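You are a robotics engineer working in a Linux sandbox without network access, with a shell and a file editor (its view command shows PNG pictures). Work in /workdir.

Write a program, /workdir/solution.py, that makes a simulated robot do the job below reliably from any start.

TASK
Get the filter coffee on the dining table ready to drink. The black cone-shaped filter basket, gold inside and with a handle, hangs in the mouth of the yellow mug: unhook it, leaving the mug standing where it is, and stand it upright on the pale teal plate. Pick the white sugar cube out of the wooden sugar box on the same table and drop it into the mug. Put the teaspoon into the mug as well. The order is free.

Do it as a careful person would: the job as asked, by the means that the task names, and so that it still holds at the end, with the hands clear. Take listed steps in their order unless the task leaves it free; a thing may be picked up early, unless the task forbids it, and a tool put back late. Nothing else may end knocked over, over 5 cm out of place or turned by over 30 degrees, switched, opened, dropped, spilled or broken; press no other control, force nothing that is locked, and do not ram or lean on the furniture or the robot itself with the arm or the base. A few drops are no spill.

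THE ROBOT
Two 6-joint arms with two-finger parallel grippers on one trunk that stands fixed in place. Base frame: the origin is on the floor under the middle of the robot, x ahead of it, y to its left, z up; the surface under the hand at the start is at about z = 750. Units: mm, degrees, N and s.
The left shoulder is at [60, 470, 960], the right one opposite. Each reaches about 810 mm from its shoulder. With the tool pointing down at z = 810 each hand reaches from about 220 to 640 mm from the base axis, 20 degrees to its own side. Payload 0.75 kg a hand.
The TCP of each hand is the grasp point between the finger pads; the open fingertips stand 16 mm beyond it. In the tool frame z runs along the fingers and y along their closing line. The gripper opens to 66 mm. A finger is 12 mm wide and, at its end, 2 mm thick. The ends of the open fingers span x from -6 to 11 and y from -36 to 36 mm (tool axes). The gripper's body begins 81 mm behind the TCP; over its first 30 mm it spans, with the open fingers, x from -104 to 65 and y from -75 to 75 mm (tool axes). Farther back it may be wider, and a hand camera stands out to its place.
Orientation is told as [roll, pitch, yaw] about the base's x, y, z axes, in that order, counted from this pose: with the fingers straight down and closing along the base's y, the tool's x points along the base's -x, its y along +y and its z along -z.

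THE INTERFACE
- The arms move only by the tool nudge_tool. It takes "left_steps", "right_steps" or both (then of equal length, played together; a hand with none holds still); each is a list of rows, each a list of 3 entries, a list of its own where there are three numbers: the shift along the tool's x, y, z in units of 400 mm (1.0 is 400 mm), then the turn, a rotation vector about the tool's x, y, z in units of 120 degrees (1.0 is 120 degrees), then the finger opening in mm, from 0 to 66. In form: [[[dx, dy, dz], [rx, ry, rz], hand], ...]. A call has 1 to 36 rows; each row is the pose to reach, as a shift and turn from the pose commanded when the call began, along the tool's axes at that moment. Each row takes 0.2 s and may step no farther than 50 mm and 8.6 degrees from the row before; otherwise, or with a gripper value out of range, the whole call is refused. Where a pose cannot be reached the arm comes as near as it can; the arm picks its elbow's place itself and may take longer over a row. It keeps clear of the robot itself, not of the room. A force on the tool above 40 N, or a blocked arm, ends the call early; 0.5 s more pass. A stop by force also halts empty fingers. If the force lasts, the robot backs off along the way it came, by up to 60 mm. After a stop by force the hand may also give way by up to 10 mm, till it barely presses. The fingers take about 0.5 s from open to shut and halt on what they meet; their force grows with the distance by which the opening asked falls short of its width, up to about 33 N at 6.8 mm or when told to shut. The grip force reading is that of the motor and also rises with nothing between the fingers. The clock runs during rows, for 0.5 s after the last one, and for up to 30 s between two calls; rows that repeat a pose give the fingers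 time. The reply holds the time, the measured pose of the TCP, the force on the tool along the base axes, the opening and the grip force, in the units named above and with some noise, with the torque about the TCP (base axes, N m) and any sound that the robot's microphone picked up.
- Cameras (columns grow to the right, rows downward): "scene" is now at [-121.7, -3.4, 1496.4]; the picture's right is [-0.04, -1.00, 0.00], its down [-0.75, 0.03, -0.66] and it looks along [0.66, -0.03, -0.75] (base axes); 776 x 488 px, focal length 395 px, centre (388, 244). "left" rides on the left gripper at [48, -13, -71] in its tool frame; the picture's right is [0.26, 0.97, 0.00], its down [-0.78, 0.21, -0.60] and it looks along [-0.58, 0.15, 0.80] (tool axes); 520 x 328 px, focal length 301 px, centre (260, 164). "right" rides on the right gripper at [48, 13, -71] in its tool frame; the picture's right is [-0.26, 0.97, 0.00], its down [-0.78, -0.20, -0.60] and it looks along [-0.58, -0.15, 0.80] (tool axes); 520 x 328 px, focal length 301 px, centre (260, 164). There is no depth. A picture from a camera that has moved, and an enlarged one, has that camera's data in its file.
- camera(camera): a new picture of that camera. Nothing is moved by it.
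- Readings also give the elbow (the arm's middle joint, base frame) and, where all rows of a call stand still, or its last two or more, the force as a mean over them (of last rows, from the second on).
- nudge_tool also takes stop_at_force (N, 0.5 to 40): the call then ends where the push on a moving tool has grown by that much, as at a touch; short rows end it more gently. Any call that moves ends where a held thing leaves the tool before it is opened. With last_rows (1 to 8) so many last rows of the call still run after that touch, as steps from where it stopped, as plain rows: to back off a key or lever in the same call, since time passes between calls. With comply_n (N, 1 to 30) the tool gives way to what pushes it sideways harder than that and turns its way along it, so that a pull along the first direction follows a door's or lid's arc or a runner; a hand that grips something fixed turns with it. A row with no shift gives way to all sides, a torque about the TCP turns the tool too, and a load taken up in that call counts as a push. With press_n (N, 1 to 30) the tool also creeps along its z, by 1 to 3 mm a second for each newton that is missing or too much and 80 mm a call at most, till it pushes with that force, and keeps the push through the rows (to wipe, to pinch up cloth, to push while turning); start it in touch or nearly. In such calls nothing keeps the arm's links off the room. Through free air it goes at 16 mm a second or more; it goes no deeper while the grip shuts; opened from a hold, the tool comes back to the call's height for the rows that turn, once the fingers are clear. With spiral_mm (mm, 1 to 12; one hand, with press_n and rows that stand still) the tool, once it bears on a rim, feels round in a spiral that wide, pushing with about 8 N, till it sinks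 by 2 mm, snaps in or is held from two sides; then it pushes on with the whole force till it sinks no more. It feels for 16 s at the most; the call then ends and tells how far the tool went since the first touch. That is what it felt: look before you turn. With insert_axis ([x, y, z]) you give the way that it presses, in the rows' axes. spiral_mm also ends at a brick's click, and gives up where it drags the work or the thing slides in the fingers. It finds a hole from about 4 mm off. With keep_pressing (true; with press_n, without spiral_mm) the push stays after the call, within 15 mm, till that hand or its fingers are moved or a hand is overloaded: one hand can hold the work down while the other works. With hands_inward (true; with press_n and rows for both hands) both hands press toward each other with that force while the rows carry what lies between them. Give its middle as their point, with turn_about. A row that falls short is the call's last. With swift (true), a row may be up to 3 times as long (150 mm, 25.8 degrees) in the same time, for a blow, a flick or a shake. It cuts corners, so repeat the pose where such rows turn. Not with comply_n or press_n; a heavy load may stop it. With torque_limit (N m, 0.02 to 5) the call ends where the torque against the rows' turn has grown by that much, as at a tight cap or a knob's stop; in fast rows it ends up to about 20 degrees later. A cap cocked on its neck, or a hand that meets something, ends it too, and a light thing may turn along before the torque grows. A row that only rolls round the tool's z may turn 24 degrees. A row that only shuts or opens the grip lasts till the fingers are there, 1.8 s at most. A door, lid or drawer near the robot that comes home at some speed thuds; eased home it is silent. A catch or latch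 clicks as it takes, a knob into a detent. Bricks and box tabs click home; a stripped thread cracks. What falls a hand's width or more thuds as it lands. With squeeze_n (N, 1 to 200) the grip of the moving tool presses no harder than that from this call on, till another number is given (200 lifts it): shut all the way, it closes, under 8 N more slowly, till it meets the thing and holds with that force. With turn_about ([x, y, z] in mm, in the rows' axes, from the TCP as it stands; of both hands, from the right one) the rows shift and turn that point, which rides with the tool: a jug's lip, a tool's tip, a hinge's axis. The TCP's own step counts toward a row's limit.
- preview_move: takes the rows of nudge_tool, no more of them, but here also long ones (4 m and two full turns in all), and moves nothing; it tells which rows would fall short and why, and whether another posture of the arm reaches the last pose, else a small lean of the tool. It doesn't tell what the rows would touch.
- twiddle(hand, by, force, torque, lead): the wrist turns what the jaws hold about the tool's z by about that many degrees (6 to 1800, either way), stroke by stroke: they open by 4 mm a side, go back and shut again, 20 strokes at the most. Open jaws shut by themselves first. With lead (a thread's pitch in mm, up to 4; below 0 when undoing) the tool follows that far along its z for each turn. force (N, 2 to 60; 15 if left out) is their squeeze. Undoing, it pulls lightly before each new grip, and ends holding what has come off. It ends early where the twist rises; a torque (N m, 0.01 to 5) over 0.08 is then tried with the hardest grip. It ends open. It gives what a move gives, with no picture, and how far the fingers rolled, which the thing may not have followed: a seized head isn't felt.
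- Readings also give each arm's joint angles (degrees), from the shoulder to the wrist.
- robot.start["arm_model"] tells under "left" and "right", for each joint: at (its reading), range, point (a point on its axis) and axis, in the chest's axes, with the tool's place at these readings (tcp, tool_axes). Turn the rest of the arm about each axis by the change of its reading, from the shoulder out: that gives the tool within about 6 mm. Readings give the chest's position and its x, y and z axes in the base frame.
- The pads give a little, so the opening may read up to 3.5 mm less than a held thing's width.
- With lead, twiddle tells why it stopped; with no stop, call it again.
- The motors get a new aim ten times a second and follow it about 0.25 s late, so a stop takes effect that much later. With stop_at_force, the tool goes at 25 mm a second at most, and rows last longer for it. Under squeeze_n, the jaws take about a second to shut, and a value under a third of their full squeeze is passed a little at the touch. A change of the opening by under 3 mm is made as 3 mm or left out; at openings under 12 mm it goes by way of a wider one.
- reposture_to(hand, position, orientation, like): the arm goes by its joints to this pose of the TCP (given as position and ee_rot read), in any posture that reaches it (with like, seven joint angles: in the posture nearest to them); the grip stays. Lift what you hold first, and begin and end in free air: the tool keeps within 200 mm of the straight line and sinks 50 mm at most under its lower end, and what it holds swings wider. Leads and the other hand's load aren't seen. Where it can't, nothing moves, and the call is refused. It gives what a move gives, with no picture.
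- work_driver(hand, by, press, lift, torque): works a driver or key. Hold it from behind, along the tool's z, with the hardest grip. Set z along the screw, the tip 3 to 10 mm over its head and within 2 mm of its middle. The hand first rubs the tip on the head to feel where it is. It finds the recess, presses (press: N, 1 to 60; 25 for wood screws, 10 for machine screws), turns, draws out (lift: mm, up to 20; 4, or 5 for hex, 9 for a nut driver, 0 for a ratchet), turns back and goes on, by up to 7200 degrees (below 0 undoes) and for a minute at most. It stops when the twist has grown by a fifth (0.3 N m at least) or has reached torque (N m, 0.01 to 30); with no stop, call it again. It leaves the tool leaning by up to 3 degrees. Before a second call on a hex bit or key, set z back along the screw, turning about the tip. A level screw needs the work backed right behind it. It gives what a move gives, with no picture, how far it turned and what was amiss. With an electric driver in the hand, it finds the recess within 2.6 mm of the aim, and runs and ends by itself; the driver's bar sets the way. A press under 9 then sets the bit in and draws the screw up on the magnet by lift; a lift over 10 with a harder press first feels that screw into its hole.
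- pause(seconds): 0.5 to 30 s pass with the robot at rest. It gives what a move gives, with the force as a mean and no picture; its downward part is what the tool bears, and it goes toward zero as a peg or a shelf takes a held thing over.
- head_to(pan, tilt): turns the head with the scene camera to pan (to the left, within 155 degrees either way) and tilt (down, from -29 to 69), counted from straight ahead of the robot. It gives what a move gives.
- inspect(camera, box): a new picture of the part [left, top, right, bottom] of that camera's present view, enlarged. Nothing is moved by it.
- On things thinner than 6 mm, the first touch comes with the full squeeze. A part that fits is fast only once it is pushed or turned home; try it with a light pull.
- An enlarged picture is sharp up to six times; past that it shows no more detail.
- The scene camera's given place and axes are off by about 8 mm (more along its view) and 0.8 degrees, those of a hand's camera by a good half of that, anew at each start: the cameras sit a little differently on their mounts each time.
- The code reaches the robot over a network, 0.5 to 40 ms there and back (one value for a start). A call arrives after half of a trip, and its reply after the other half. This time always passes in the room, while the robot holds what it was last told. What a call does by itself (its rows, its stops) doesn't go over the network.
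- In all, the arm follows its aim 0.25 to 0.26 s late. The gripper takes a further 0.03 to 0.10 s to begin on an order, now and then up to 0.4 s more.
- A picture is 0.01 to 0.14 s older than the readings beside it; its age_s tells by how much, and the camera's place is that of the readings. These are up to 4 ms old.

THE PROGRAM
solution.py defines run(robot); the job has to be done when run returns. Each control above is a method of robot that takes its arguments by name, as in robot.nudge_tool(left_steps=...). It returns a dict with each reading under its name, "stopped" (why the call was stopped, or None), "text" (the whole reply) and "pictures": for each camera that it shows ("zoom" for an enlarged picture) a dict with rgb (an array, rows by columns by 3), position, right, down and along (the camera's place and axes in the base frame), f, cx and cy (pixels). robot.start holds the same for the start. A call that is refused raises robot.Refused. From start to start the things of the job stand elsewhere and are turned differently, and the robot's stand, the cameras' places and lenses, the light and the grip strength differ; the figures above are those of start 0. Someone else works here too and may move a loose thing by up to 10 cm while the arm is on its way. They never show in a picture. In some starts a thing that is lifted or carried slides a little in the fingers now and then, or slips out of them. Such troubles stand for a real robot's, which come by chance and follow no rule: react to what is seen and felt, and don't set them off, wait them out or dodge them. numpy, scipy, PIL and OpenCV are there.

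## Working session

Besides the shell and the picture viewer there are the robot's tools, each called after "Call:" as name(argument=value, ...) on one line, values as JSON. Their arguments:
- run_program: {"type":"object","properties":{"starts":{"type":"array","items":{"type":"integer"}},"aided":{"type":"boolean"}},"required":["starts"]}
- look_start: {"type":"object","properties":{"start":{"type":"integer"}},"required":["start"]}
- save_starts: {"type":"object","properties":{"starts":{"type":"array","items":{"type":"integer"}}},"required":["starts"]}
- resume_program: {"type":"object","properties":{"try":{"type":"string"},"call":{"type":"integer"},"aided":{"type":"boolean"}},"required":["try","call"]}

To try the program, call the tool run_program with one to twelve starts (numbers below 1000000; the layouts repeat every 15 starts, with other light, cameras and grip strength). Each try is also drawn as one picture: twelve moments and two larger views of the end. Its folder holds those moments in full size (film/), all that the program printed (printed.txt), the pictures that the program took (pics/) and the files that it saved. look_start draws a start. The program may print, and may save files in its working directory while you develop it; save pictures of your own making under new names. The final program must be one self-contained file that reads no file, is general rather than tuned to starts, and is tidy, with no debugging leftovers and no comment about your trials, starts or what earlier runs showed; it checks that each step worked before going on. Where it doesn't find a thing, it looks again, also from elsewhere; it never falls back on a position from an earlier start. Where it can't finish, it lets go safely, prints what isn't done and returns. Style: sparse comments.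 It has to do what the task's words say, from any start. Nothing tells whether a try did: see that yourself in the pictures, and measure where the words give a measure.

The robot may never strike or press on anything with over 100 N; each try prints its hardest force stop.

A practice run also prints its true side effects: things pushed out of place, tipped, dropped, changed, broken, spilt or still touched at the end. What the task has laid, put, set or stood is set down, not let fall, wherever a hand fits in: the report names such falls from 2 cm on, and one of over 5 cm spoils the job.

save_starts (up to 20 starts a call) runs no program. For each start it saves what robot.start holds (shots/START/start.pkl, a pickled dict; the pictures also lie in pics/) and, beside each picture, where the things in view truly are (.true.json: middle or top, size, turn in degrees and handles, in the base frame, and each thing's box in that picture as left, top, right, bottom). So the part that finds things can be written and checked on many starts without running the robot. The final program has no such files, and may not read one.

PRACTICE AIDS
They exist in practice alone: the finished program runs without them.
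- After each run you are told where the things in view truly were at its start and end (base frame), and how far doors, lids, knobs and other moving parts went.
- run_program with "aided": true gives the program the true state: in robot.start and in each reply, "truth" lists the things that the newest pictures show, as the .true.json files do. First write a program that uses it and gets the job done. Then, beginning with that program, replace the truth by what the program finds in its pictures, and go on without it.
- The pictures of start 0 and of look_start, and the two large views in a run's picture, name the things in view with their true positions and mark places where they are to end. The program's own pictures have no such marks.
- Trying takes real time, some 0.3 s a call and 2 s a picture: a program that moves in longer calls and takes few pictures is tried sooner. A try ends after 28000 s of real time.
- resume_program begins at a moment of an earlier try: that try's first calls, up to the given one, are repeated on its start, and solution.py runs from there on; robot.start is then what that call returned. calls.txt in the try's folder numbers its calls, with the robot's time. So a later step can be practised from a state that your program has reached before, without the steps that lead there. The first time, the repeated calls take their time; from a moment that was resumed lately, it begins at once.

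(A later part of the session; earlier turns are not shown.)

```bash
cd /workdir && ls w runs | head -100 && wc -l w/p*.py && cat w/build.sh && cat w/p1_math.py w/p2_arm.py
```

```text
runs:
002_start0
003_start0
003_start1
003_start6
004_start0
004_start1
004_start6
005_start1
006_start0
006_start10
007_start11
007_start12
007_start13
007_start14
007_start2
007_start25
007_start3
007_start4
007_start5
007_start7
007_start8
007_start9
008_start1
009_start1
010_start0
010_start1
011_start10
011_start11
011_start12
011_start13
011_start2
011_start3
011_start4
011_start5
011_start6
011_start7
011_start8
011_start9
012_start0
012_start1
012_start10
012_start11
012_start12
012_start2
012_start3
012_start5
012_start7
012_start9
rp_010_start0
rp_010_start1
rp_011_start10
rp_011_start11
rp_011_start12
rp_011_start13
rp_011_start2
rp_011_start3
rp_011_start4
rp_011_start5
rp_011_start6
rp_011_start7
rp_011_start8
rp_011_start9

w:
a.png
all.py
b.png
base.py
build.sh
cover.py
dev.py
e1.py
e2.py
ed.py
errs.pkl
fake.py
fing.py
fing2.py
fing3.py
fitbox.py
hack_cube.py
lag.py
logs.py
m0.png
m1.png
m2.png
m3.png
mont.py
old
p1_math.py
p2_arm.py
p3_things.py
p4_see.py
p4_stub.py
p4_world.py
p5_job.py
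poses.pkl
replay.py
replay2.py
  138 w/p1_math.py
  134 w/p2_arm.py
  162 w/p3_things.py
  170 w/p4_see.py
   38 w/p4_stub.py
  158 w/p4_world.py
  408 w/p5_job.py
 1208 total
cd /workdir; cat w/p1_math.py w/p2_arm.py w/p3_things.py w/p4_see.py w/p4_world.py w/p5_job.py > w/all.py
cat w/all.py w/dev.py $1 > solution.py; python -c "import ast;ast.parse(open('solution.py').read())"
"""Lifts the filter basket off the mug onto the plate, then puts sugar cube and teaspoon into the mug.

Lengths are in mm, angles in degrees, places in the base frame.
"""
import contextlib
import itertools

import cv2
import numpy as np
from scipy.spatial.transform import Rotation

AHEAD, LEFT, UP = np.eye(3)
TABLE = 750.0
DOWNWARD = np.diag([-1.0, 1.0, -1.0])
TIP = np.array([2.7, 0.0, 16.0])  # middle of the fingertips, from the TCP


def norm(v):
    return np.linalg.norm(v, axis=-1)


def unit(v):
    return v / np.maximum(norm(v), 1e-9)[..., None]


def sin(angle):
    return np.sin(np.radians(angle))


def cos(angle):
    return np.cos(np.radians(angle))


def atan(y, x):
    return np.degrees(np.arctan2(y, x))


def acos(value):
    return np.degrees(np.arccos(np.clip(value, -1, 1)))


def wrap(angle, period=360):
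    return (angle + period / 2) % period - period / 2


def heading(angle):
    return np.stack([cos(angle), sin(angle), np.zeros(np.shape(angle))], -1)


def bearing(v):
    return atan(v[..., 1], v[..., 0])


def turn(axis, angle=1.0):
    vector = np.asarray(angle, float)[..., None] * axis
    return Rotation.from_rotvec(vector.reshape(-1, 3), degrees=True).as_matrix().reshape(vector.shape + (3,))


def turn_vector(R):
    return Rotation.from_matrix(R).as_rotvec(degrees=True)


def leaning(yaw, tilt):
    """Tool axes with the fingers leaning from straight down toward the heading yaw."""
    return turn(UP, yaw) @ turn(-LEFT, tilt) @ DOWNWARD


def combinations(*choices):
    return np.array(list(itertools.product(*choices)), float).T


def level_grid(xs, ys, height=0.0):
    return np.stack(np.meshgrid(xs, ys, [height]), -1)[:, :, 0]


def line(start, end, step, swing=7.0):
    """Places and axes along the straight way from one pose to another, without the first."""
    (p0, R0), (p1, R1) = start, end
    whole = turn_vector(R1 @ R0.T)
    count = int(max(1, np.ceil(norm(p1 - p0) / step), np.ceil(norm(whole) / swing)))
    share = np.arange(1, count + 1) / count
    return p0 + share[:, None] * (p1 - p0), turn(whole, share) @ R0


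def best_of(cost, low, high, count=2500):
    """Random search for the values within bounds that cost least; gives them and their cost."""
    chance, low, high = np.random.default_rng(0), np.array(low, float), np.array(high, float)
    trials = chance.uniform(low, high, (count, len(low)))
    for spread in (0.12, 0.08, 0.04, 0.02, 0.01, 0.005):
        best = trials[np.argsort(cost(trials))[:25]]
        trials = np.r_[best, chance.normal(best.repeat(20, 0), spread * (high - low)).clip(low, high)]
    costs = cost(trials)
    return trials[costs.argmin()], costs.min()


class Belief:
    """Joint Gaussian estimate of the places of the things and the errors of arms and cameras."""

    def __init__(self):
        self.mean, self.cov, self.part = np.zeros(0), np.zeros((0, 0)), {}

    def __getitem__(self, name):
        return self.mean[self.part[name]]

    def __setitem__(self, name, value):
        self.mean[self.part[name]] = value

    def add(self, name, spread):
        self.part[name] = len(self.mean) + np.arange(len(spread))
        self.mean, self.cov = np.pad(self.mean, (0, len(spread))), np.pad(self.cov, (0, len(spread)))
        self.loosen(name, spread)

    def loosen(self, name, spread):
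        self.cov[self.part[name], self.part[name]] += np.square(spread)

    def restart(self, name, value, spread):
        self[name], self.cov[self.part[name]], self.cov[:, self.part[name]] = value, 0, 0
        self.loosen(name, spread)

    def state(self):
        return self.mean.copy(), self.cov.copy()

    def linearise(self, measure, names):
        value = measure()
        slopes = np.zeros((len(value), len(self.mean)))
        for i in np.concatenate([self.part[name] for name in names]):
            self.mean[i] += 0.01
            slopes[:, i] = (measure() - value) / 0.01
            self.mean[i] -= 0.01
        return value, slopes

    def update(self, prior, misfits, names):
        """One step of an iterated Kalman update, for misfits in units of their noise."""
        (mean, cov), (value, slopes) = prior, self.linearise(misfits, names)
        self.cov = np.linalg.solve(np.eye(len(mean)) + cov @ slopes.T @ slopes, cov)
        self.mean = mean + self.cov @ slopes.T @ (slopes @ (self.mean - mean) - value)


class Arm:
    """Moves the middle of the fingertips to true poses, allowing for wrong readings and joint friction."""

    UPPER, FORE = 305.9, 300.0
    FROM_WRIST = TIP + [0, 0, 200]
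    PLAY = np.array([0.14, 0, 0.4, 0.1, 0.15, 0.1])
    FLANGE = np.array([[0.0, 0, 1], [0, 1, 0], [-1, 0, 0]])

    def __init__(self, robot, side, belief):
        self.robot, self.side, self.belief = robot, side, belief
        self.sign = 1 if side == "left" else -1
        self.shoulder = np.array([60.0, 470.0 * self.sign, 960.0])
        belief.add(side, [2, 2, 2, 3, 2, 3])  # shift of the tips, offsets of the wrist's joints
        self.note(robot.start)
        self.aim, self.opening, self.sense = self.read, min(66.0, self.gap), np.zeros(6)

    def note(self, reply):
        R = Rotation.from_euler("xyz", reply[self.side + "_ee_rot"], degrees=True).as_matrix() @ DOWNWARD
        self.read = reply[self.side + "_position"] + R @ TIP, R
        self.angles = self.joints(*self.read)
        self.gap = reply[self.side + "_finger_gap"]

    def joints(self, tip, R):
        wrist = tip - R @ self.FROM_WRIST - self.shoulder
        stretch, swing = norm(wrist), bearing(wrist)
        lift = 90 - acos(wrist[..., 2] / stretch)
        lift += acos((self.UPPER**2 + stretch**2 - self.FORE**2) / (2 * self.UPPER * stretch))
        elbow = -acos((stretch**2 - self.UPPER**2 - self.FORE**2) / (2 * self.UPPER * self.FORE))
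        hand = turn(LEFT, lift + elbow) @ turn(UP, -swing) @ R @ self.FLANGE.T
        return np.stack([swing, lift, elbow, atan(hand[..., 1, 0], -hand[..., 2, 0]), acos(hand[..., 0, 0]),
                         atan(hand[..., 0, 1], hand[..., 0, 2])], -1)

    def forward(self, angles):
        swing, lift, elbow, twist, bend, roll = np.moveaxis(angles, -1, 0)
        upper = turn(UP, swing) @ turn(-LEFT, lift)
        fore = upper @ turn(-LEFT, elbow)
        R = fore @ turn(AHEAD, twist) @ turn(LEFT, bend) @ turn(AHEAD, roll) @ self.FLANGE
        return self.shoulder + self.UPPER * upper[..., 0] + self.FORE * fore[..., 0] + R @ self.FROM_WRIST, R

    def errors(self):
        """Shift of the arm and offsets of its joints. The readings allow for part of what the wrist's offsets do."""
        *shift, twist, bend, roll = self.belief[self.side]
        return shift + np.array([3.5 * bend, -twist, 0]), np.array([-0.3 * twist, 0, 0, twist, bend, roll])

    def pose(self, angles=None):
        """True place of the fingertips and true tool axes at these readings of the joints."""
        shift, offsets = self.errors()
        tip, R = self.forward((self.angles if angles is None else angles) + offsets)
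        return tip + shift, R

    def solve(self, tip, R):
        """Readings of the joints at a true pose."""
        shift, offsets = self.errors()
        return self.joints(tip - shift, R) - offsets

    @staticmethod
    def slack(angles):
        """How far the joints are inside their useful ranges; negative outside."""
        swing, lift, elbow, twist, bend, roll = np.moveaxis(angles, -1, 0)
        return np.min([150 - abs(swing), 125 - lift, -20 - elbow, 148 + elbow, 105 - abs(twist), bend - 12,
                       120 - bend, 168 - abs(roll)], 0)

    def command(self, poses, **options):
        """Runs through poses as they are given; tells whether the arm ran to the end."""
        stations = [self.aim] + list(poses)
        fine = [pose for a, b in zip(stations, stations[1:]) for pose in zip(*line(a, b, 44, 8))]
        for first in range(0, len(fine), 36):
            part, (tip0, R0) = fine[first:first + 36], self.aim
            rows = [[((R0.T @ (tip - R @ TIP - tip0) + TIP) / 400).tolist(), (turn_vector(R0.T @ R) / 120).tolist(),
                     self.opening] for tip, R in part]
            reply = self.robot.nudge_tool(**{self.side + "_steps": rows}, **options)
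            before, self.aim = self.read[0], part[-1]
            self.note(reply)
            self.belief.loosen(self.side, np.sqrt(norm(self.read[0] - before) / 100) * np.repeat([0.7, 0.08], 3))
            if reply["stopped"] or "out of reach" in reply["text"]:
                self.aim, self.sense = self.read, np.zeros(6)
                return False
        return True

    def follow(self, path):
        """Runs through rows of joint angles, leading each joint by the play that its friction leaves."""
        lead, rows = self.joints(*self.aim) - self.angles, []
        for before, angles in zip([self.angles, *path], path):
            sense = np.where(abs(angles - before) > 0.07, np.sign(angles - before), self.sense)
            lead = lead + self.PLAY * (sense - self.sense) / 2
            lever = (self.UPPER * cos(angles[1]) + self.FORE * cos(angles[1] + angles[2])) / 560
            lifting = 0.3 + 1.6 * lever**2
            if norm(angles - self.angles) > 30:
                lead = np.r_[0, lifting if sense[1] > 0 else -0.1, np.zeros(4)] + self.PLAY * sense / 2
            elif sense[1] != self.sense[1]:
                lead[1] = lifting if sense[1] > 0 else -0.1
            self.sense = sense
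            rows.append(angles + lead)
        return self.command(zip(*self.forward(np.array(rows + rows[-1:]))))

    def glide(self, *stations, step=20):
        """Goes through true poses in straight lines."""
        stations = (self.pose(),) + stations
        return self.follow(np.concatenate([self.solve(*line(a, b, step)) for a, b in zip(stations, stations[1:])]))

    def shift(self, by, step=12):
        tip, R = self.pose()
        return self.glide((tip + by, R), step=step)

    def steer(self, tip, R, within=1.5, step=15):
        """Goes to a pose in a straight line and corrects what is missing; fails if something holds the hand up."""
        for attempt in range(4):
            miss = tip - self.pose()[0]
            if norm(miss) < within:
                break
            if attempt > 1 and miss[2] < -4 or not self.glide((tip, R), step=step):
                return False
        return True

    def touch_down(self, tip, R, depth, step=2.5):
        """Sinks toward a place in short steps, to that depth beyond it, until it bears on something; then eases off."""
        stalls = 0
        while stalls < 2 and (height := self.pose()[0][2]) > tip[2] - depth:
            if not self.glide((np.r_[tip[:2], height - step], R)):
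                return False
            stalls = stalls + 1 if height - self.pose()[0][2] < 0.35 * step else 0
        return stalls == 2 and self.command([(self.aim[0] + UP * 1.6 * step, self.aim[1])])

    def grip(self, opening):
        self.opening = float(opening)
        if not self.command([self.aim] * 2):
            self.command([self.aim] * 2)
        return self.gap

    @property
    def holding(self):
        return self.opening == 0 and self.gap > 1.2
```

```bash
cd /workdir && cat w/p3_things.py w/p4_see.py
```

```text
# Weights of log red, green and blue that give a step of about 1 into a thing across a clear edge.
ANY, LIGHT, DARK, YELLOW, TEAL, WOOD = range(6)
CONTRASTS = np.array([[3, 3, 3], [3, 3, 3], [-1, -1, -1], [2, 2, -4], [-16, 8, 8], [7, 0, -7]], np.float32)


def ring(radius, height):
    return heading(np.arange(0, 360, 7.5)) * radius + UP * height


def rectangle(half, height):
    return np.array([[1, 1, 0], [-1, 1, 0], [-1, -1, 0], [1, -1, 0]]) * np.r_[half, 0] + UP * height


def silhouette(points, eye):
    toward = unit(eye - points.mean(0))
    right = unit(np.cross([0.01, 0.02, 1], toward))
    seen = (points - eye) @ np.c_[right, np.cross(toward, right), -toward]
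    flat = seen[:, :2] / np.maximum(seen[:, 2:], 1)
    return points[cv2.convexHull(flat.astype(np.float32), returnPoints=False)[:, 0]]


def trace(corners, count, contrast):
    """Evenly spaced rows of point, direction and contrast, anticlockwise round a closed line."""
    steps = corners - np.roll(corners, 1, 0)
    ends = norm(steps).cumsum()
    marks = (np.arange(count) + 0.5) * ends[-1] / count
    i = np.searchsorted(ends, marks)
    return np.c_[corners[i] - unit(steps[i]) * (ends[i] - marks)[:, None], unit(steps[i]), np.full(count, contrast)]


def solid_distance(beside, above):
    return np.where((beside > 0) & (above > 0), np.hypot(beside, above), np.maximum(beside, above))


def cylinder_distance(points, radius, top):
    return solid_distance(norm(points[..., :2]) - radius, points[..., 2] - top)


class Thing:
    """A thing of known shape. Its place in the belief is the middle of its foot, two leans and a heading."""

    SPREAD = 40, 40, 0.5, 0.3, 0.3, 20
    STEP, SYMMETRY, YAW_STEP = 3, 1, 1  # of the search
    ROUGH = 0.8  # error of the outline
    SHOWN, PROOF = 0.2, 0.5  # share of the outline that must be in view, and of that on edges

    def __init__(self, belief):
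        self.name, self.belief, self.known = type(self).__name__.lower(), belief, False
        belief.add(self.name, self.SPREAD)

    def frame(self, place=None):
        place = self.belief[self.name] if place is None else place
        return place[:3], turn(np.r_[place[3:5], 0]) @ turn(UP, place[5])

    @property
    def origin(self):
        return self.belief[self.name][:3]

    def rests(self, spot):
        return [spot]

    def placed(self, points):
        origin, R = self.frame()
        return origin + points @ R.T

    def distance(self, points):
        origin, R = self.frame()
        return self.own_distance((points - origin) @ R)

    def outline(self, eye, place=None, every=1):
        """Points on the edges that show from there and their directions, in its own frame, and their contrasts."""
        origin, R = self.frame(place)
        rows = np.concatenate(self.edges((eye - origin) @ R))[every // 2::every]
        return rows[:, :3], rows[:, 3:6], rows[:, 6].astype(int)


class Basket(Thing):
    HEIGHT, RIM, SLOPE = 80.5, 58.2, 12
    BODY = np.r_[ring(59.5, HEIGHT), ring(42.2, 0)]
    SPREAD = 40, 40, 3, 4, 4, 0

    def rests(self, spot):
        return [[*spot[:2], TABLE + height] for height in (Mug.HEIGHT, Plate.WELL)]

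    def edges(self, eye):
        return trace(silhouette(self.BODY, eye), 84, DARK), trace(ring(56.8, self.HEIGHT), 108, YELLOW)

    def own_distance(self, points):
        return cylinder_distance(points, 92, self.HEIGHT)


class Mug(Thing):
    HEIGHT, RADIUS = 92, 37.5
    BODY = np.r_[ring(RADIUS, HEIGHT - 1), ring(RADIUS, 3)]
    PROOF = 0.42

    def edges(self, eye):
        return trace(silhouette(self.BODY, eye), 108, YELLOW), trace(ring(36, self.HEIGHT), 48, ANY)

    def own_distance(self, points):
        return np.minimum(cylinder_distance(points, self.RADIUS, self.HEIGHT), cylinder_distance(points, 74, 78))


class Plate(Thing):
    HEIGHT, WELL, RADIUS = 14.6, 6, 95
    BODY = ring(RADIUS, HEIGHT)

    def edges(self, eye):
        return [trace(self.BODY, 144, TEAL)]

    def own_distance(self, points):
        return cylinder_distance(points, self.RADIUS, self.HEIGHT)


class Box(Thing):
    HEIGHT, FLOOR = 54, 6
    OUTER, INNER = np.array([84.5, 54.1]), np.array([80, 48.6])
    BODY, MOUTH = np.r_[rectangle(OUTER, HEIGHT), rectangle(OUTER, 0)], rectangle(INNER, HEIGHT)
    STEP, SYMMETRY, YAW_STEP = 4, 180, 5

    def edges(self, eye):
        mouth = trace(self.MOUTH, 72, ANY)
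        overhanging = np.cross(mouth[:, 3:6], eye - mouth[:, :3])[:, 2] < 0
        return trace(silhouette(self.BODY, eye), 108, WOOD), mouth[overhanging]

    def own_distance(self, points):
        return solid_distance(abs((abs(points[..., :2]) - self.INNER).max(-1) - 8) - 8, points[..., 2] - self.HEIGHT)


class Cube(Thing):
    """In place of leans it has two shares by which its sides are shorter, as when it lies on a narrow face."""

    HEIGHT, HALF = 12, 8
    SPREAD = 40, 40, 0.5, 0.1, 0.1, 20
    BODY = np.r_[rectangle([HALF, HALF], HEIGHT), rectangle([HALF, HALF], 0)]
    STEP, SYMMETRY, YAW_STEP = 1.5, 90, 10
    ROUGH, SHOWN, PROOF = 0.4, 0.6, 0.6

    def placed(self, points):
        less = self.belief[self.name][3:5]
        return super().placed(points * np.r_[1 - less, 1 + less.sum() * 2 * self.HALF / self.HEIGHT])

    def edges(self, eye):
        return trace(silhouette(self.BODY, eye), 48, ANY), trace(rectangle([7.6, 7.6], self.HEIGHT - 0.4), 48, LIGHT)

    def own_distance(self, points):
        return solid_distance((abs(points[..., :2]) - self.HALF).max(-1), points[..., 2] - self.HEIGHT)


class Spoon(Thing):
    HEIGHT, LENGTH = 7, 131
    BOWL = ring([20.2, 13, 0], 6.6) + [45.2, 0, 0]
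    HANDLE = np.array([[25, -2.8], [25, 2.8], [-56, 5.7], [-65.5, 4.5], [-65.5, -4.5], [-56, -5.7]])
    HANDLE = np.c_[HANDLE, np.full(6, 2.3)]
    BODY = np.r_[BOWL, HANDLE]
    STEP, SYMMETRY, YAW_STEP = 2, 360, 4
    ROUGH, PROOF = 0.5, 0.7

    def edges(self, eye):
        return trace(self.BOWL, 54, ANY), trace(self.HANDLE, 96, ANY)


def sample(image, pixels):
    return cv2.remap(image, pixels.astype(np.float32), None, cv2.INTER_LINEAR)


def slopes_of(image, blur):
    """Change across and down, scaled to the height of a sharp step."""
    smooth = cv2.GaussianBlur(image, (0, 0), blur)
    return [cv2.Sobel(smooth, -1, *way, scale=np.hypot(blur, 0.9) / 3.2) for way in ((1, 0), (0, 1))]


class View:
    """A picture, with the camera's true pose as a function of the belief."""

    def __init__(self, picture, camera, name):
        self.camera, self.name = camera, name
        self.logs = np.log(picture["rgb"].astype(np.float32) + 25)
        self.size = np.array(self.logs.shape[1::-1])
        self.focal, self.centre = picture["f"], np.array([picture["cx"], picture["cy"]]) - 0.5
        self.open = np.ones(self.size[::-1], np.uint8)

    def project(self, points, camera=None):
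        eye, axes = camera or self.camera()
        seen = (points - eye) @ axes
        return self.centre + self.focal * seen[..., :2] / np.maximum(seen[..., 2:], 1)

    def scale(self, points):
        eye, axes = self.camera()
        return self.focal / np.maximum((points - eye) @ axes[:, 2], 30)

    def normals(self, points, directions):
        """Pixels of points on an outline, and the way into it."""
        pixels, farther = self.project(np.array([points, points + 0.1 * directions]))
        return pixels, unit(farther - pixels) @ [[0, -1], [1, 0]]

    def paint(self, mask, corners, value):
        eye, axes = self.camera()
        depth = (corners - eye) @ axes[:, 2] - 5
        front, back = np.nonzero(np.outer(depth > 0, depth <= 0))
        cuts = corners[front] + (corners[back] - corners[front]) * (depth[front] / (depth[front] - depth[back]))[:, None]
        if depth.max() > 0:
            pixels = self.project(np.r_[corners[depth > 0], cuts])
            cv2.fillConvexPoly(mask, cv2.convexHull(pixels.round().astype(np.int32)), value)

    def box_round(self, points, margin):
        pixels, margins = self.project(points), margin * self.scale(points)[:, None]
        low = np.clip((pixels - margins).min(0), 0, self.size - 40)
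        return np.r_[low, np.clip((pixels + margins).max(0), low + 40, self.size)].astype(int).tolist()

    def evidence(self, contrast, free, shrink, width):
        """For 16 ways into a thing: maps of how much each pixel speaks for or against such an edge near it."""
        image = cv2.resize(self.logs @ CONTRASTS[contrast], None, fx=shrink, fy=shrink, interpolation=cv2.INTER_AREA)
        free = cv2.resize(free, image.shape[::-1], interpolation=cv2.INTER_AREA)
        across, down = slopes_of(image, 0.7)
        steep, way = np.hypot(across, down), np.arctan2(down, across)
        floor = 1.5 * np.median(steep)
        strength = np.clip((steep - floor) / (steep + 0.3), 0, 1) * (free > 0.99)
        maps = []
        for angle in np.arange(16, dtype=np.float32) * np.pi / 8:
            agreement = np.cos(way - angle)
            agreement = agreement * (agreement if contrast == ANY else agreement.clip(0))
            maps.append(cv2.dilate(strength * np.square(agreement**2), np.ones((width, width))))
        return [(maps[k] - np.maximum(maps[k - 4], maps[k - 12]) / 2 - 0.2) * free for k in range(16)]

    def search(self, thing, free, places, reach, unlikely):
        """Slides the outline over a grid round each of the places; gives the best scores and their places."""
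        eye, axes = self.camera()
        pitch = thing.STEP * np.median(self.scale(places[:, :3] + UP * thing.HEIGHT))
        shrink = min(1, 4 / pitch)
        lens = np.r_[shrink * np.c_[self.focal * np.eye(2), self.centre + 0.5 - 0.5 / shrink], [UP]] @ axes.T
        marks = np.arange(-reach, reach + 0.1, thing.STEP)
        grid, maps, costs, found = level_grid(marks, marks), {}, {}, []
        for place in places:
            origin, R = thing.frame(place)
            points, directions, contrasts = thing.outline(eye, place, every=3)
            points = origin + points @ R.T
            ways = (bearing(self.normals(points, directions @ R.T)[1]) / 22.5).round().astype(int) % 16
            scores = np.zeros(grid.shape[:2], np.float32)
            for point, way, contrast in zip(points + grid[0, 0] - eye, ways, contrasts):
                if contrast not in maps:
                    maps[contrast] = self.evidence(contrast, free, shrink, 5 if pitch > 3 else 3)
                warp = lens @ np.c_[AHEAD * thing.STEP, LEFT * thing.STEP, point]
                scores += cv2.warpPerspective(maps[contrast][way], warp, scores.shape, flags=cv2.WARP_INVERSE_MAP)
            if tuple(origin) not in costs:
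                costs[tuple(origin)] = unlikely(thing, origin + grid)
            scores = scores / len(points) - costs[tuple(origin)]
            found.append((scores.max(), place + np.r_[grid.reshape(-1, 3)[scores.argmax()], 0, 0, 0]))
        return sorted(found, key=lambda match: -match[0])[:3]

    def match(self, thing, free, slopes, reach):
        """Finds the edge beside each point of the outline; gives their misfits and the shares seen and borne out."""
        own, directions, contrasts = thing.outline(self.camera()[0])
        pixels, normals = self.normals(thing.placed(own), directions @ thing.frame()[1].T)
        scale = self.scale(thing.placed(own))
        rough = np.hypot(thing.ROUGH * scale, 0.7)
        reach = np.maximum(reach * scale, 3 * rough)
        shares = np.linspace(-1, 1, 61)
        probes = pixels[:, None] + (shares * reach[:, None])[..., None] * normals[:, None]
        across, down = ((sample(slope, probes) * CONTRASTS[contrasts][:, None]).sum(-1) for slope in slopes)
        inward = across * normals[:, :1] + down * normals[:, 1:]
        inward = np.where(contrasts[:, None] == ANY, abs(inward), inward)
        peaks = (inward >= np.roll(inward, 1, 1)) & (inward > np.roll(inward, -1, 1)) & (abs(shares) < 1)
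        clear = sample(free, probes) > 0.99
        strength = (inward - abs(down * normals[:, :1] - across * normals[:, 1:])).clip(0) * peaks * clear
        chosen = (np.sqrt(strength) * np.exp(-shares**2)).argmax(1)
        rows = np.arange(len(own))
        edges, strength, miss = probes[rows, chosen], strength[rows, chosen], shares[chosen] * reach
        trust = strength.clip(0, 0.5) * 2 / (1 + (3 * miss / reach)**2)
        weights = np.sqrt(trust * 16 / len(own)) / rough

        def misfits():
            return ((self.project(thing.placed(own)) - edges) * normals).sum(1) * weights

        borne_out = (strength > 0.25) & (abs(miss) < 1.5 * rough)
        return misfits, clear[:, 30].mean(), borne_out.sum() / max(1, clear[:, 30].sum())


def pose_of(picture):
    axes = Rotation.from_matrix(np.c_[picture["right"], picture["down"], picture["along"]]).as_matrix()
    return np.array(picture["position"], float), axes


class HandCamera:
    """Knows where a camera sits on its hand, from how the fingers look in its pictures."""

    def __init__(self, arm):
        self.arm, self.whole = arm, arm.robot.start["pictures"][arm.side]
        (eye, axes), (tip, R) = pose_of(self.whole), arm.read
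        self.told, self.axes = (eye - tip) @ R, R.T @ axes
        self.seat, self.seat_cost = self.told, 0

    def pose(self):
        tip, R = self.arm.pose()
        return tip + R @ self.seat, R @ self.axes

    def finger_corners(self, side):
        """Corners of a fingertip and the ways of the edges that run back from them, from the tips' middle."""
        corners = np.array([[5, 2.45, 0], [5, 0, 0], [-4.5, 0, 0], [-1.24, 2.04, -17.34]]) + LEFT * self.arm.gap / 2
        ways = np.array([[0.21, 0.42, -1], [0.193, 0.108, -1], [-0.37, 0.1, -1]])
        return corners * [1, side, 1], ways * [1, side, 1]

    def seat_by_fingers(self, picture):
        view, lines = self.view(picture), []
        for side in (-1, 1):
            (outer, near, far, hole), (outer_way, near_way, far_way) = self.finger_corners(side)
            lines += [np.linspace(near, far, 10), np.linspace(outer, outer + 24 * outer_way, 16),
                      np.linspace(far, far + 26 * far_way, 16), np.linspace(hole, hole + 14 * far_way, 10),
                      np.linspace(hole, hole + 8 * near_way, 8)]
        points = np.concatenate([line[1:-1] for line in lines])
        farther = np.concatenate([line[2:] for line in lines])
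        camera = self.told, self.axes
        normals = unit(view.project(farther, camera) - view.project(points, camera)) @ [[0, -1], [1, 0]]
        slopes = slopes_of(view.logs.mean(-1), 2.5)
        ways = np.array([self.axes[:, 0], self.axes[:, 1], -unit(self.told)])

        def cost(shifts):
            pixels = view.project(points - (shifts @ ways)[:, None], camera)
            inward = abs(sum(sample(slope, pixels) * normal for slope, normal in zip(slopes, normals.T)))
            return -(inward / (inward + 0.3)).mean(-1)

        shift, least = best_of(cost, (-15, -15, -28), (15, 15, 28), 12000)
        if least < self.seat_cost:
            self.seat, self.seat_cost = self.told + shift @ ways, least

    def view(self, picture):
        view, (tip, R) = View(picture, self.pose, self.arm.side), self.arm.pose()
        for corners, ways in map(self.finger_corners, (-1, 1)):
            view.paint(view.open, tip + np.r_[corners, corners[:3] + ways * [[62], [80], [80]]] @ R.T, 0)
        return view
```

```bash
cd /workdir && cat w/p4_world.py
```

```text
class World:
    """What is known of the things on the table, and the means of looking for them."""

    TILES = combinations((320, 520, 720), (-300, -100, 100, 300), (TABLE,)).T
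    TILE = 110
    AREA = level_grid(np.arange(150, 1100, 5), np.arange(-600, 600, 5), TABLE)

    def __init__(self, robot):
        self.robot, self.belief, self.scene = robot, Belief(), robot.start["pictures"]["scene"]
        self.belief.add("scene", [8, 8, 8, 0.7, 0.7, 0.7])
        self.arms = [Arm(robot, side, self.belief) for side in ("left", "right")]
        self.cameras = {arm: HandCamera(arm) for arm in self.arms}
        self.things = [kind(self.belief) for kind in (Basket, Mug, Box, Plate, Spoon, Cube)]
        self.basket, self.mug, self.box, self.plate, self.spoon, self.cube = self.things
        self.top = np.ones(self.AREA.shape[:2], np.float32)

    def clearance(self, points, ignore=()):
        room = [solid_distance(points[..., 0] - 180, points[..., 2] - 835)]
        room += [thing.distance(points) for thing in self.things[:4] if thing.known and thing not in ignore]
        return np.min(room, 0)

    def boxed(self, thing, spot):
        return thing is self.cube and spot[2] > TABLE + Box.FLOOR / 2

    def free(self, view, thing, spot):
        """Where in a picture the thing could show."""
        mask = np.full_like(view.open, not self.boxed(thing, spot))
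        if self.boxed(thing, spot):
            view.paint(mask, self.box.placed(rectangle(Box.INNER - 2, Box.HEIGHT)), 1)
        else:
            for other in self.things[:self.things.index(thing)]:
                if other.known:
                    view.paint(mask, other.placed(other.BODY * 1.03), 0)
        return cv2.erode(mask & view.open, np.ones((7, 7)), borderValue=0).astype(np.float32)

    def unlikely(self, thing, spots):
        """Penalty on places that are off the table, in the box's walls or away from where the thing was."""
        cost = 0.2 * (1 - sample(self.top, (spots - self.AREA[0, 0])[..., :2] / 5))
        if self.boxed(thing, spots[0, 0]):
            cost = cost + (self.box.distance(spots) < 3)
        return cost + thing.known * 0.001 * np.minimum(50, norm(spots - thing.origin))

    def search(self, view, thing, spots, reach):
        """Best matches near the spots, however it is turned; without spots, near where it is and as it is turned."""
        now = self.belief[thing.name]
        places = [[*rest, 0, 0, now[5]] for spot in spots for rest in thing.rests(spot)] or [now]
        count = int(min(180 if len(spots) else 12, thing.SYMMETRY / 2) / thing.YAW_STEP)
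        turns = np.outer(np.arange(-count, count + 1), [0, 0, 0, 0, 0, thing.YAW_STEP])
        places = (np.array(places)[:, None] + turns).reshape(-1, 6)
        return view.search(thing, self.free(view, thing, places[0]), places, reach, self.unlikely)

    def fit(self, view, thing, place):
        """Draws the outline from a place onto the edges near it, and leaves the belief as it was."""
        belief, before = self.belief, self.belief.state()
        free, slopes = self.free(view, thing, place), slopes_of(view.logs, 1.2)
        belief.restart(thing.name, place, thing.SPREAD)
        fresh = belief.state()
        for steps in (2.5, 2, 1.5, 1, 0.6, 0):
            misfits, shown, proof = view.match(thing, free, slopes, steps * thing.STEP)
            belief.update(fresh, misfits, (view.name, thing.name))
        after, (belief.mean, belief.cov) = belief.state(), before
        return (shown > thing.SHOWN) * proof * shown**0.25, shown, proof, misfits, after

    def see(self, view, thing, spots=(), reach=60):
        """Searches a picture for a thing and, if it is there, corrects the belief by it."""
        belief, matches = self.belief, self.search(view, thing, spots, reach)
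        score = matches[0][0]
        places = [place for other, place in matches if other > score - 0.1] + [belief[thing.name]] * thing.known
        _, shown, proof, misfits, moved = max((self.fit(view, thing, place) for place in places), key=lambda fit: fit[0])
        self.last = dict(score=score, seen=shown, borne=proof, surprise=0, place=moved[0][belief.part[thing.name]], known=thing.known)  # DEV
        if shown < thing.SHOWN + 0.08 * bool(len(spots)) or proof < thing.PROOF or score < 0.25 * shown * thing.PROOF:
            return False
        belief.loosen(thing.name, np.array(thing.SPREAD) / 60)
        before, belief.mean = belief.state(), moved[0].copy()
        surprise = -norm(misfits())**2
        for _ in range(3):
            belief.update(before, misfits, (view.name, thing.name))
        change = belief.mean - before[0]
        surprise += change @ np.linalg.pinv(before[1], hermitian=True) @ change + norm(misfits())**2
        self.last["surprise"] = surprise * thing.known  # DEV
        if surprise > 25 or not thing.known:
            belief.mean, belief.cov = moved
            belief.loosen(view.name, np.repeat([1.5, 0.2], 3) * (thing.known and view.name != "scene"))
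        thing.known = True
        return True

    def picture(self, camera, box=None):
        if box is None:
            return self.robot.camera(camera=camera)["pictures"][camera]
        return self.robot.inspect(camera=camera, box=box)["pictures"]["zoom"]

    def face_table(self):
        """Turns the head to the table and takes the largest bright patch for its top."""
        self.robot.head_to(pan=0, tilt=50)
        self.scene = self.picture("scene")
        view = self.scene_view(self.scene)
        red = sample(view.logs[..., 0], view.project(self.AREA))
        bright = cv2.erode((red > np.percentile(red, 80) - 0.3).astype(np.uint8), np.ones((7, 7)))
        patches = cv2.findContours(bright, cv2.RETR_EXTERNAL, cv2.CHAIN_APPROX_SIMPLE)[0]
        self.top = cv2.fillConvexPoly(0 * self.top, cv2.convexHull(max(patches, key=cv2.contourArea)), 1)

    def scene_view(self, picture):
        eye, axes = pose_of(picture)
        return View(picture, lambda: (eye + self.belief["scene"][:3], turn(self.belief["scene"][3:]) @ axes), "scene")

    def zoom(self, points, margin):
        return self.scene_view(self.picture("scene", self.scene_view(self.scene).box_round(points, margin)))

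    def check(self, thing, spot=None):
        """Looks with the scene camera near a spot, or near where the thing was."""
        spot = thing.origin if spot is None else spot
        reach = 80 if thing is self.cube else self.TILE
        view = self.zoom(np.array(thing.rests(spot)) + UP * thing.HEIGHT / 2, reach + (0 if thing is self.cube else 25))
        return self.see(view, thing, [spot], reach)

    def find(self, thing):
        """Looks with the scene camera where the thing was, then all over the table."""
        if thing.known and self.check(thing):
            return True
        thing.known, view = False, self.zoom(self.TILES, self.TILE)
        for _ in range(3):
            spot = self.search(view, thing, self.TILES, self.TILE)[0][1][:3]
            if self.check(thing, spot):
                return True
            view.paint(view.open, spot + ring(self.TILE, 0), 0)
        return False

    def survey(self, arm):
        """Finds the errors of an arm and its camera from the open fingers and the large things in view."""
        camera, picture = self.cameras[arm], self.picture(arm.side)
        camera.seat_by_fingers(picture)
        view = camera.view(picture)
        return any([self.see(view, thing) for thing in self.things[:4] if thing.known and len(self.sight(arm, thing))])

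    def sight(self, arm, thing):
        """The points of a thing's outline that a hand's camera should see; none if they are too few."""
        view = self.cameras[arm].view(self.cameras[arm].whole)
        points = thing.placed(thing.outline(view.camera()[0])[0])
        shown = sample(self.free(view, thing, thing.origin), view.project(points)[None])[0] > 0.5
        return points[shown & (shown.mean() > 1.4 * thing.SHOWN)]

    def hand_zoom(self, arm, points, margin):
        camera = self.cameras[arm]
        return camera.view(self.picture(arm.side, camera.view(camera.whole).box_round(points, margin)))

    def confirm(self, arm, thing):
        """Follows a thing with a hand's camera; fails if it is not where it ought to show."""
        points = self.sight(arm, thing)
        return not len(points) or self.see(self.hand_zoom(arm, points, 22), thing)

    def mouth(self):
        """Brightness in and round the mouth of the mug, as the scene camera sees it."""
        middle = self.mug.origin + UP * Mug.HEIGHT
        view, marks = self.zoom(middle[None], 80), np.arange(-60, 60.0)
        logs = sample(view.logs[..., 0], view.project(middle + level_grid(marks, marks)))
        return cv2.GaussianBlur(logs - np.median(logs), (0, 0), 1.5)
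```

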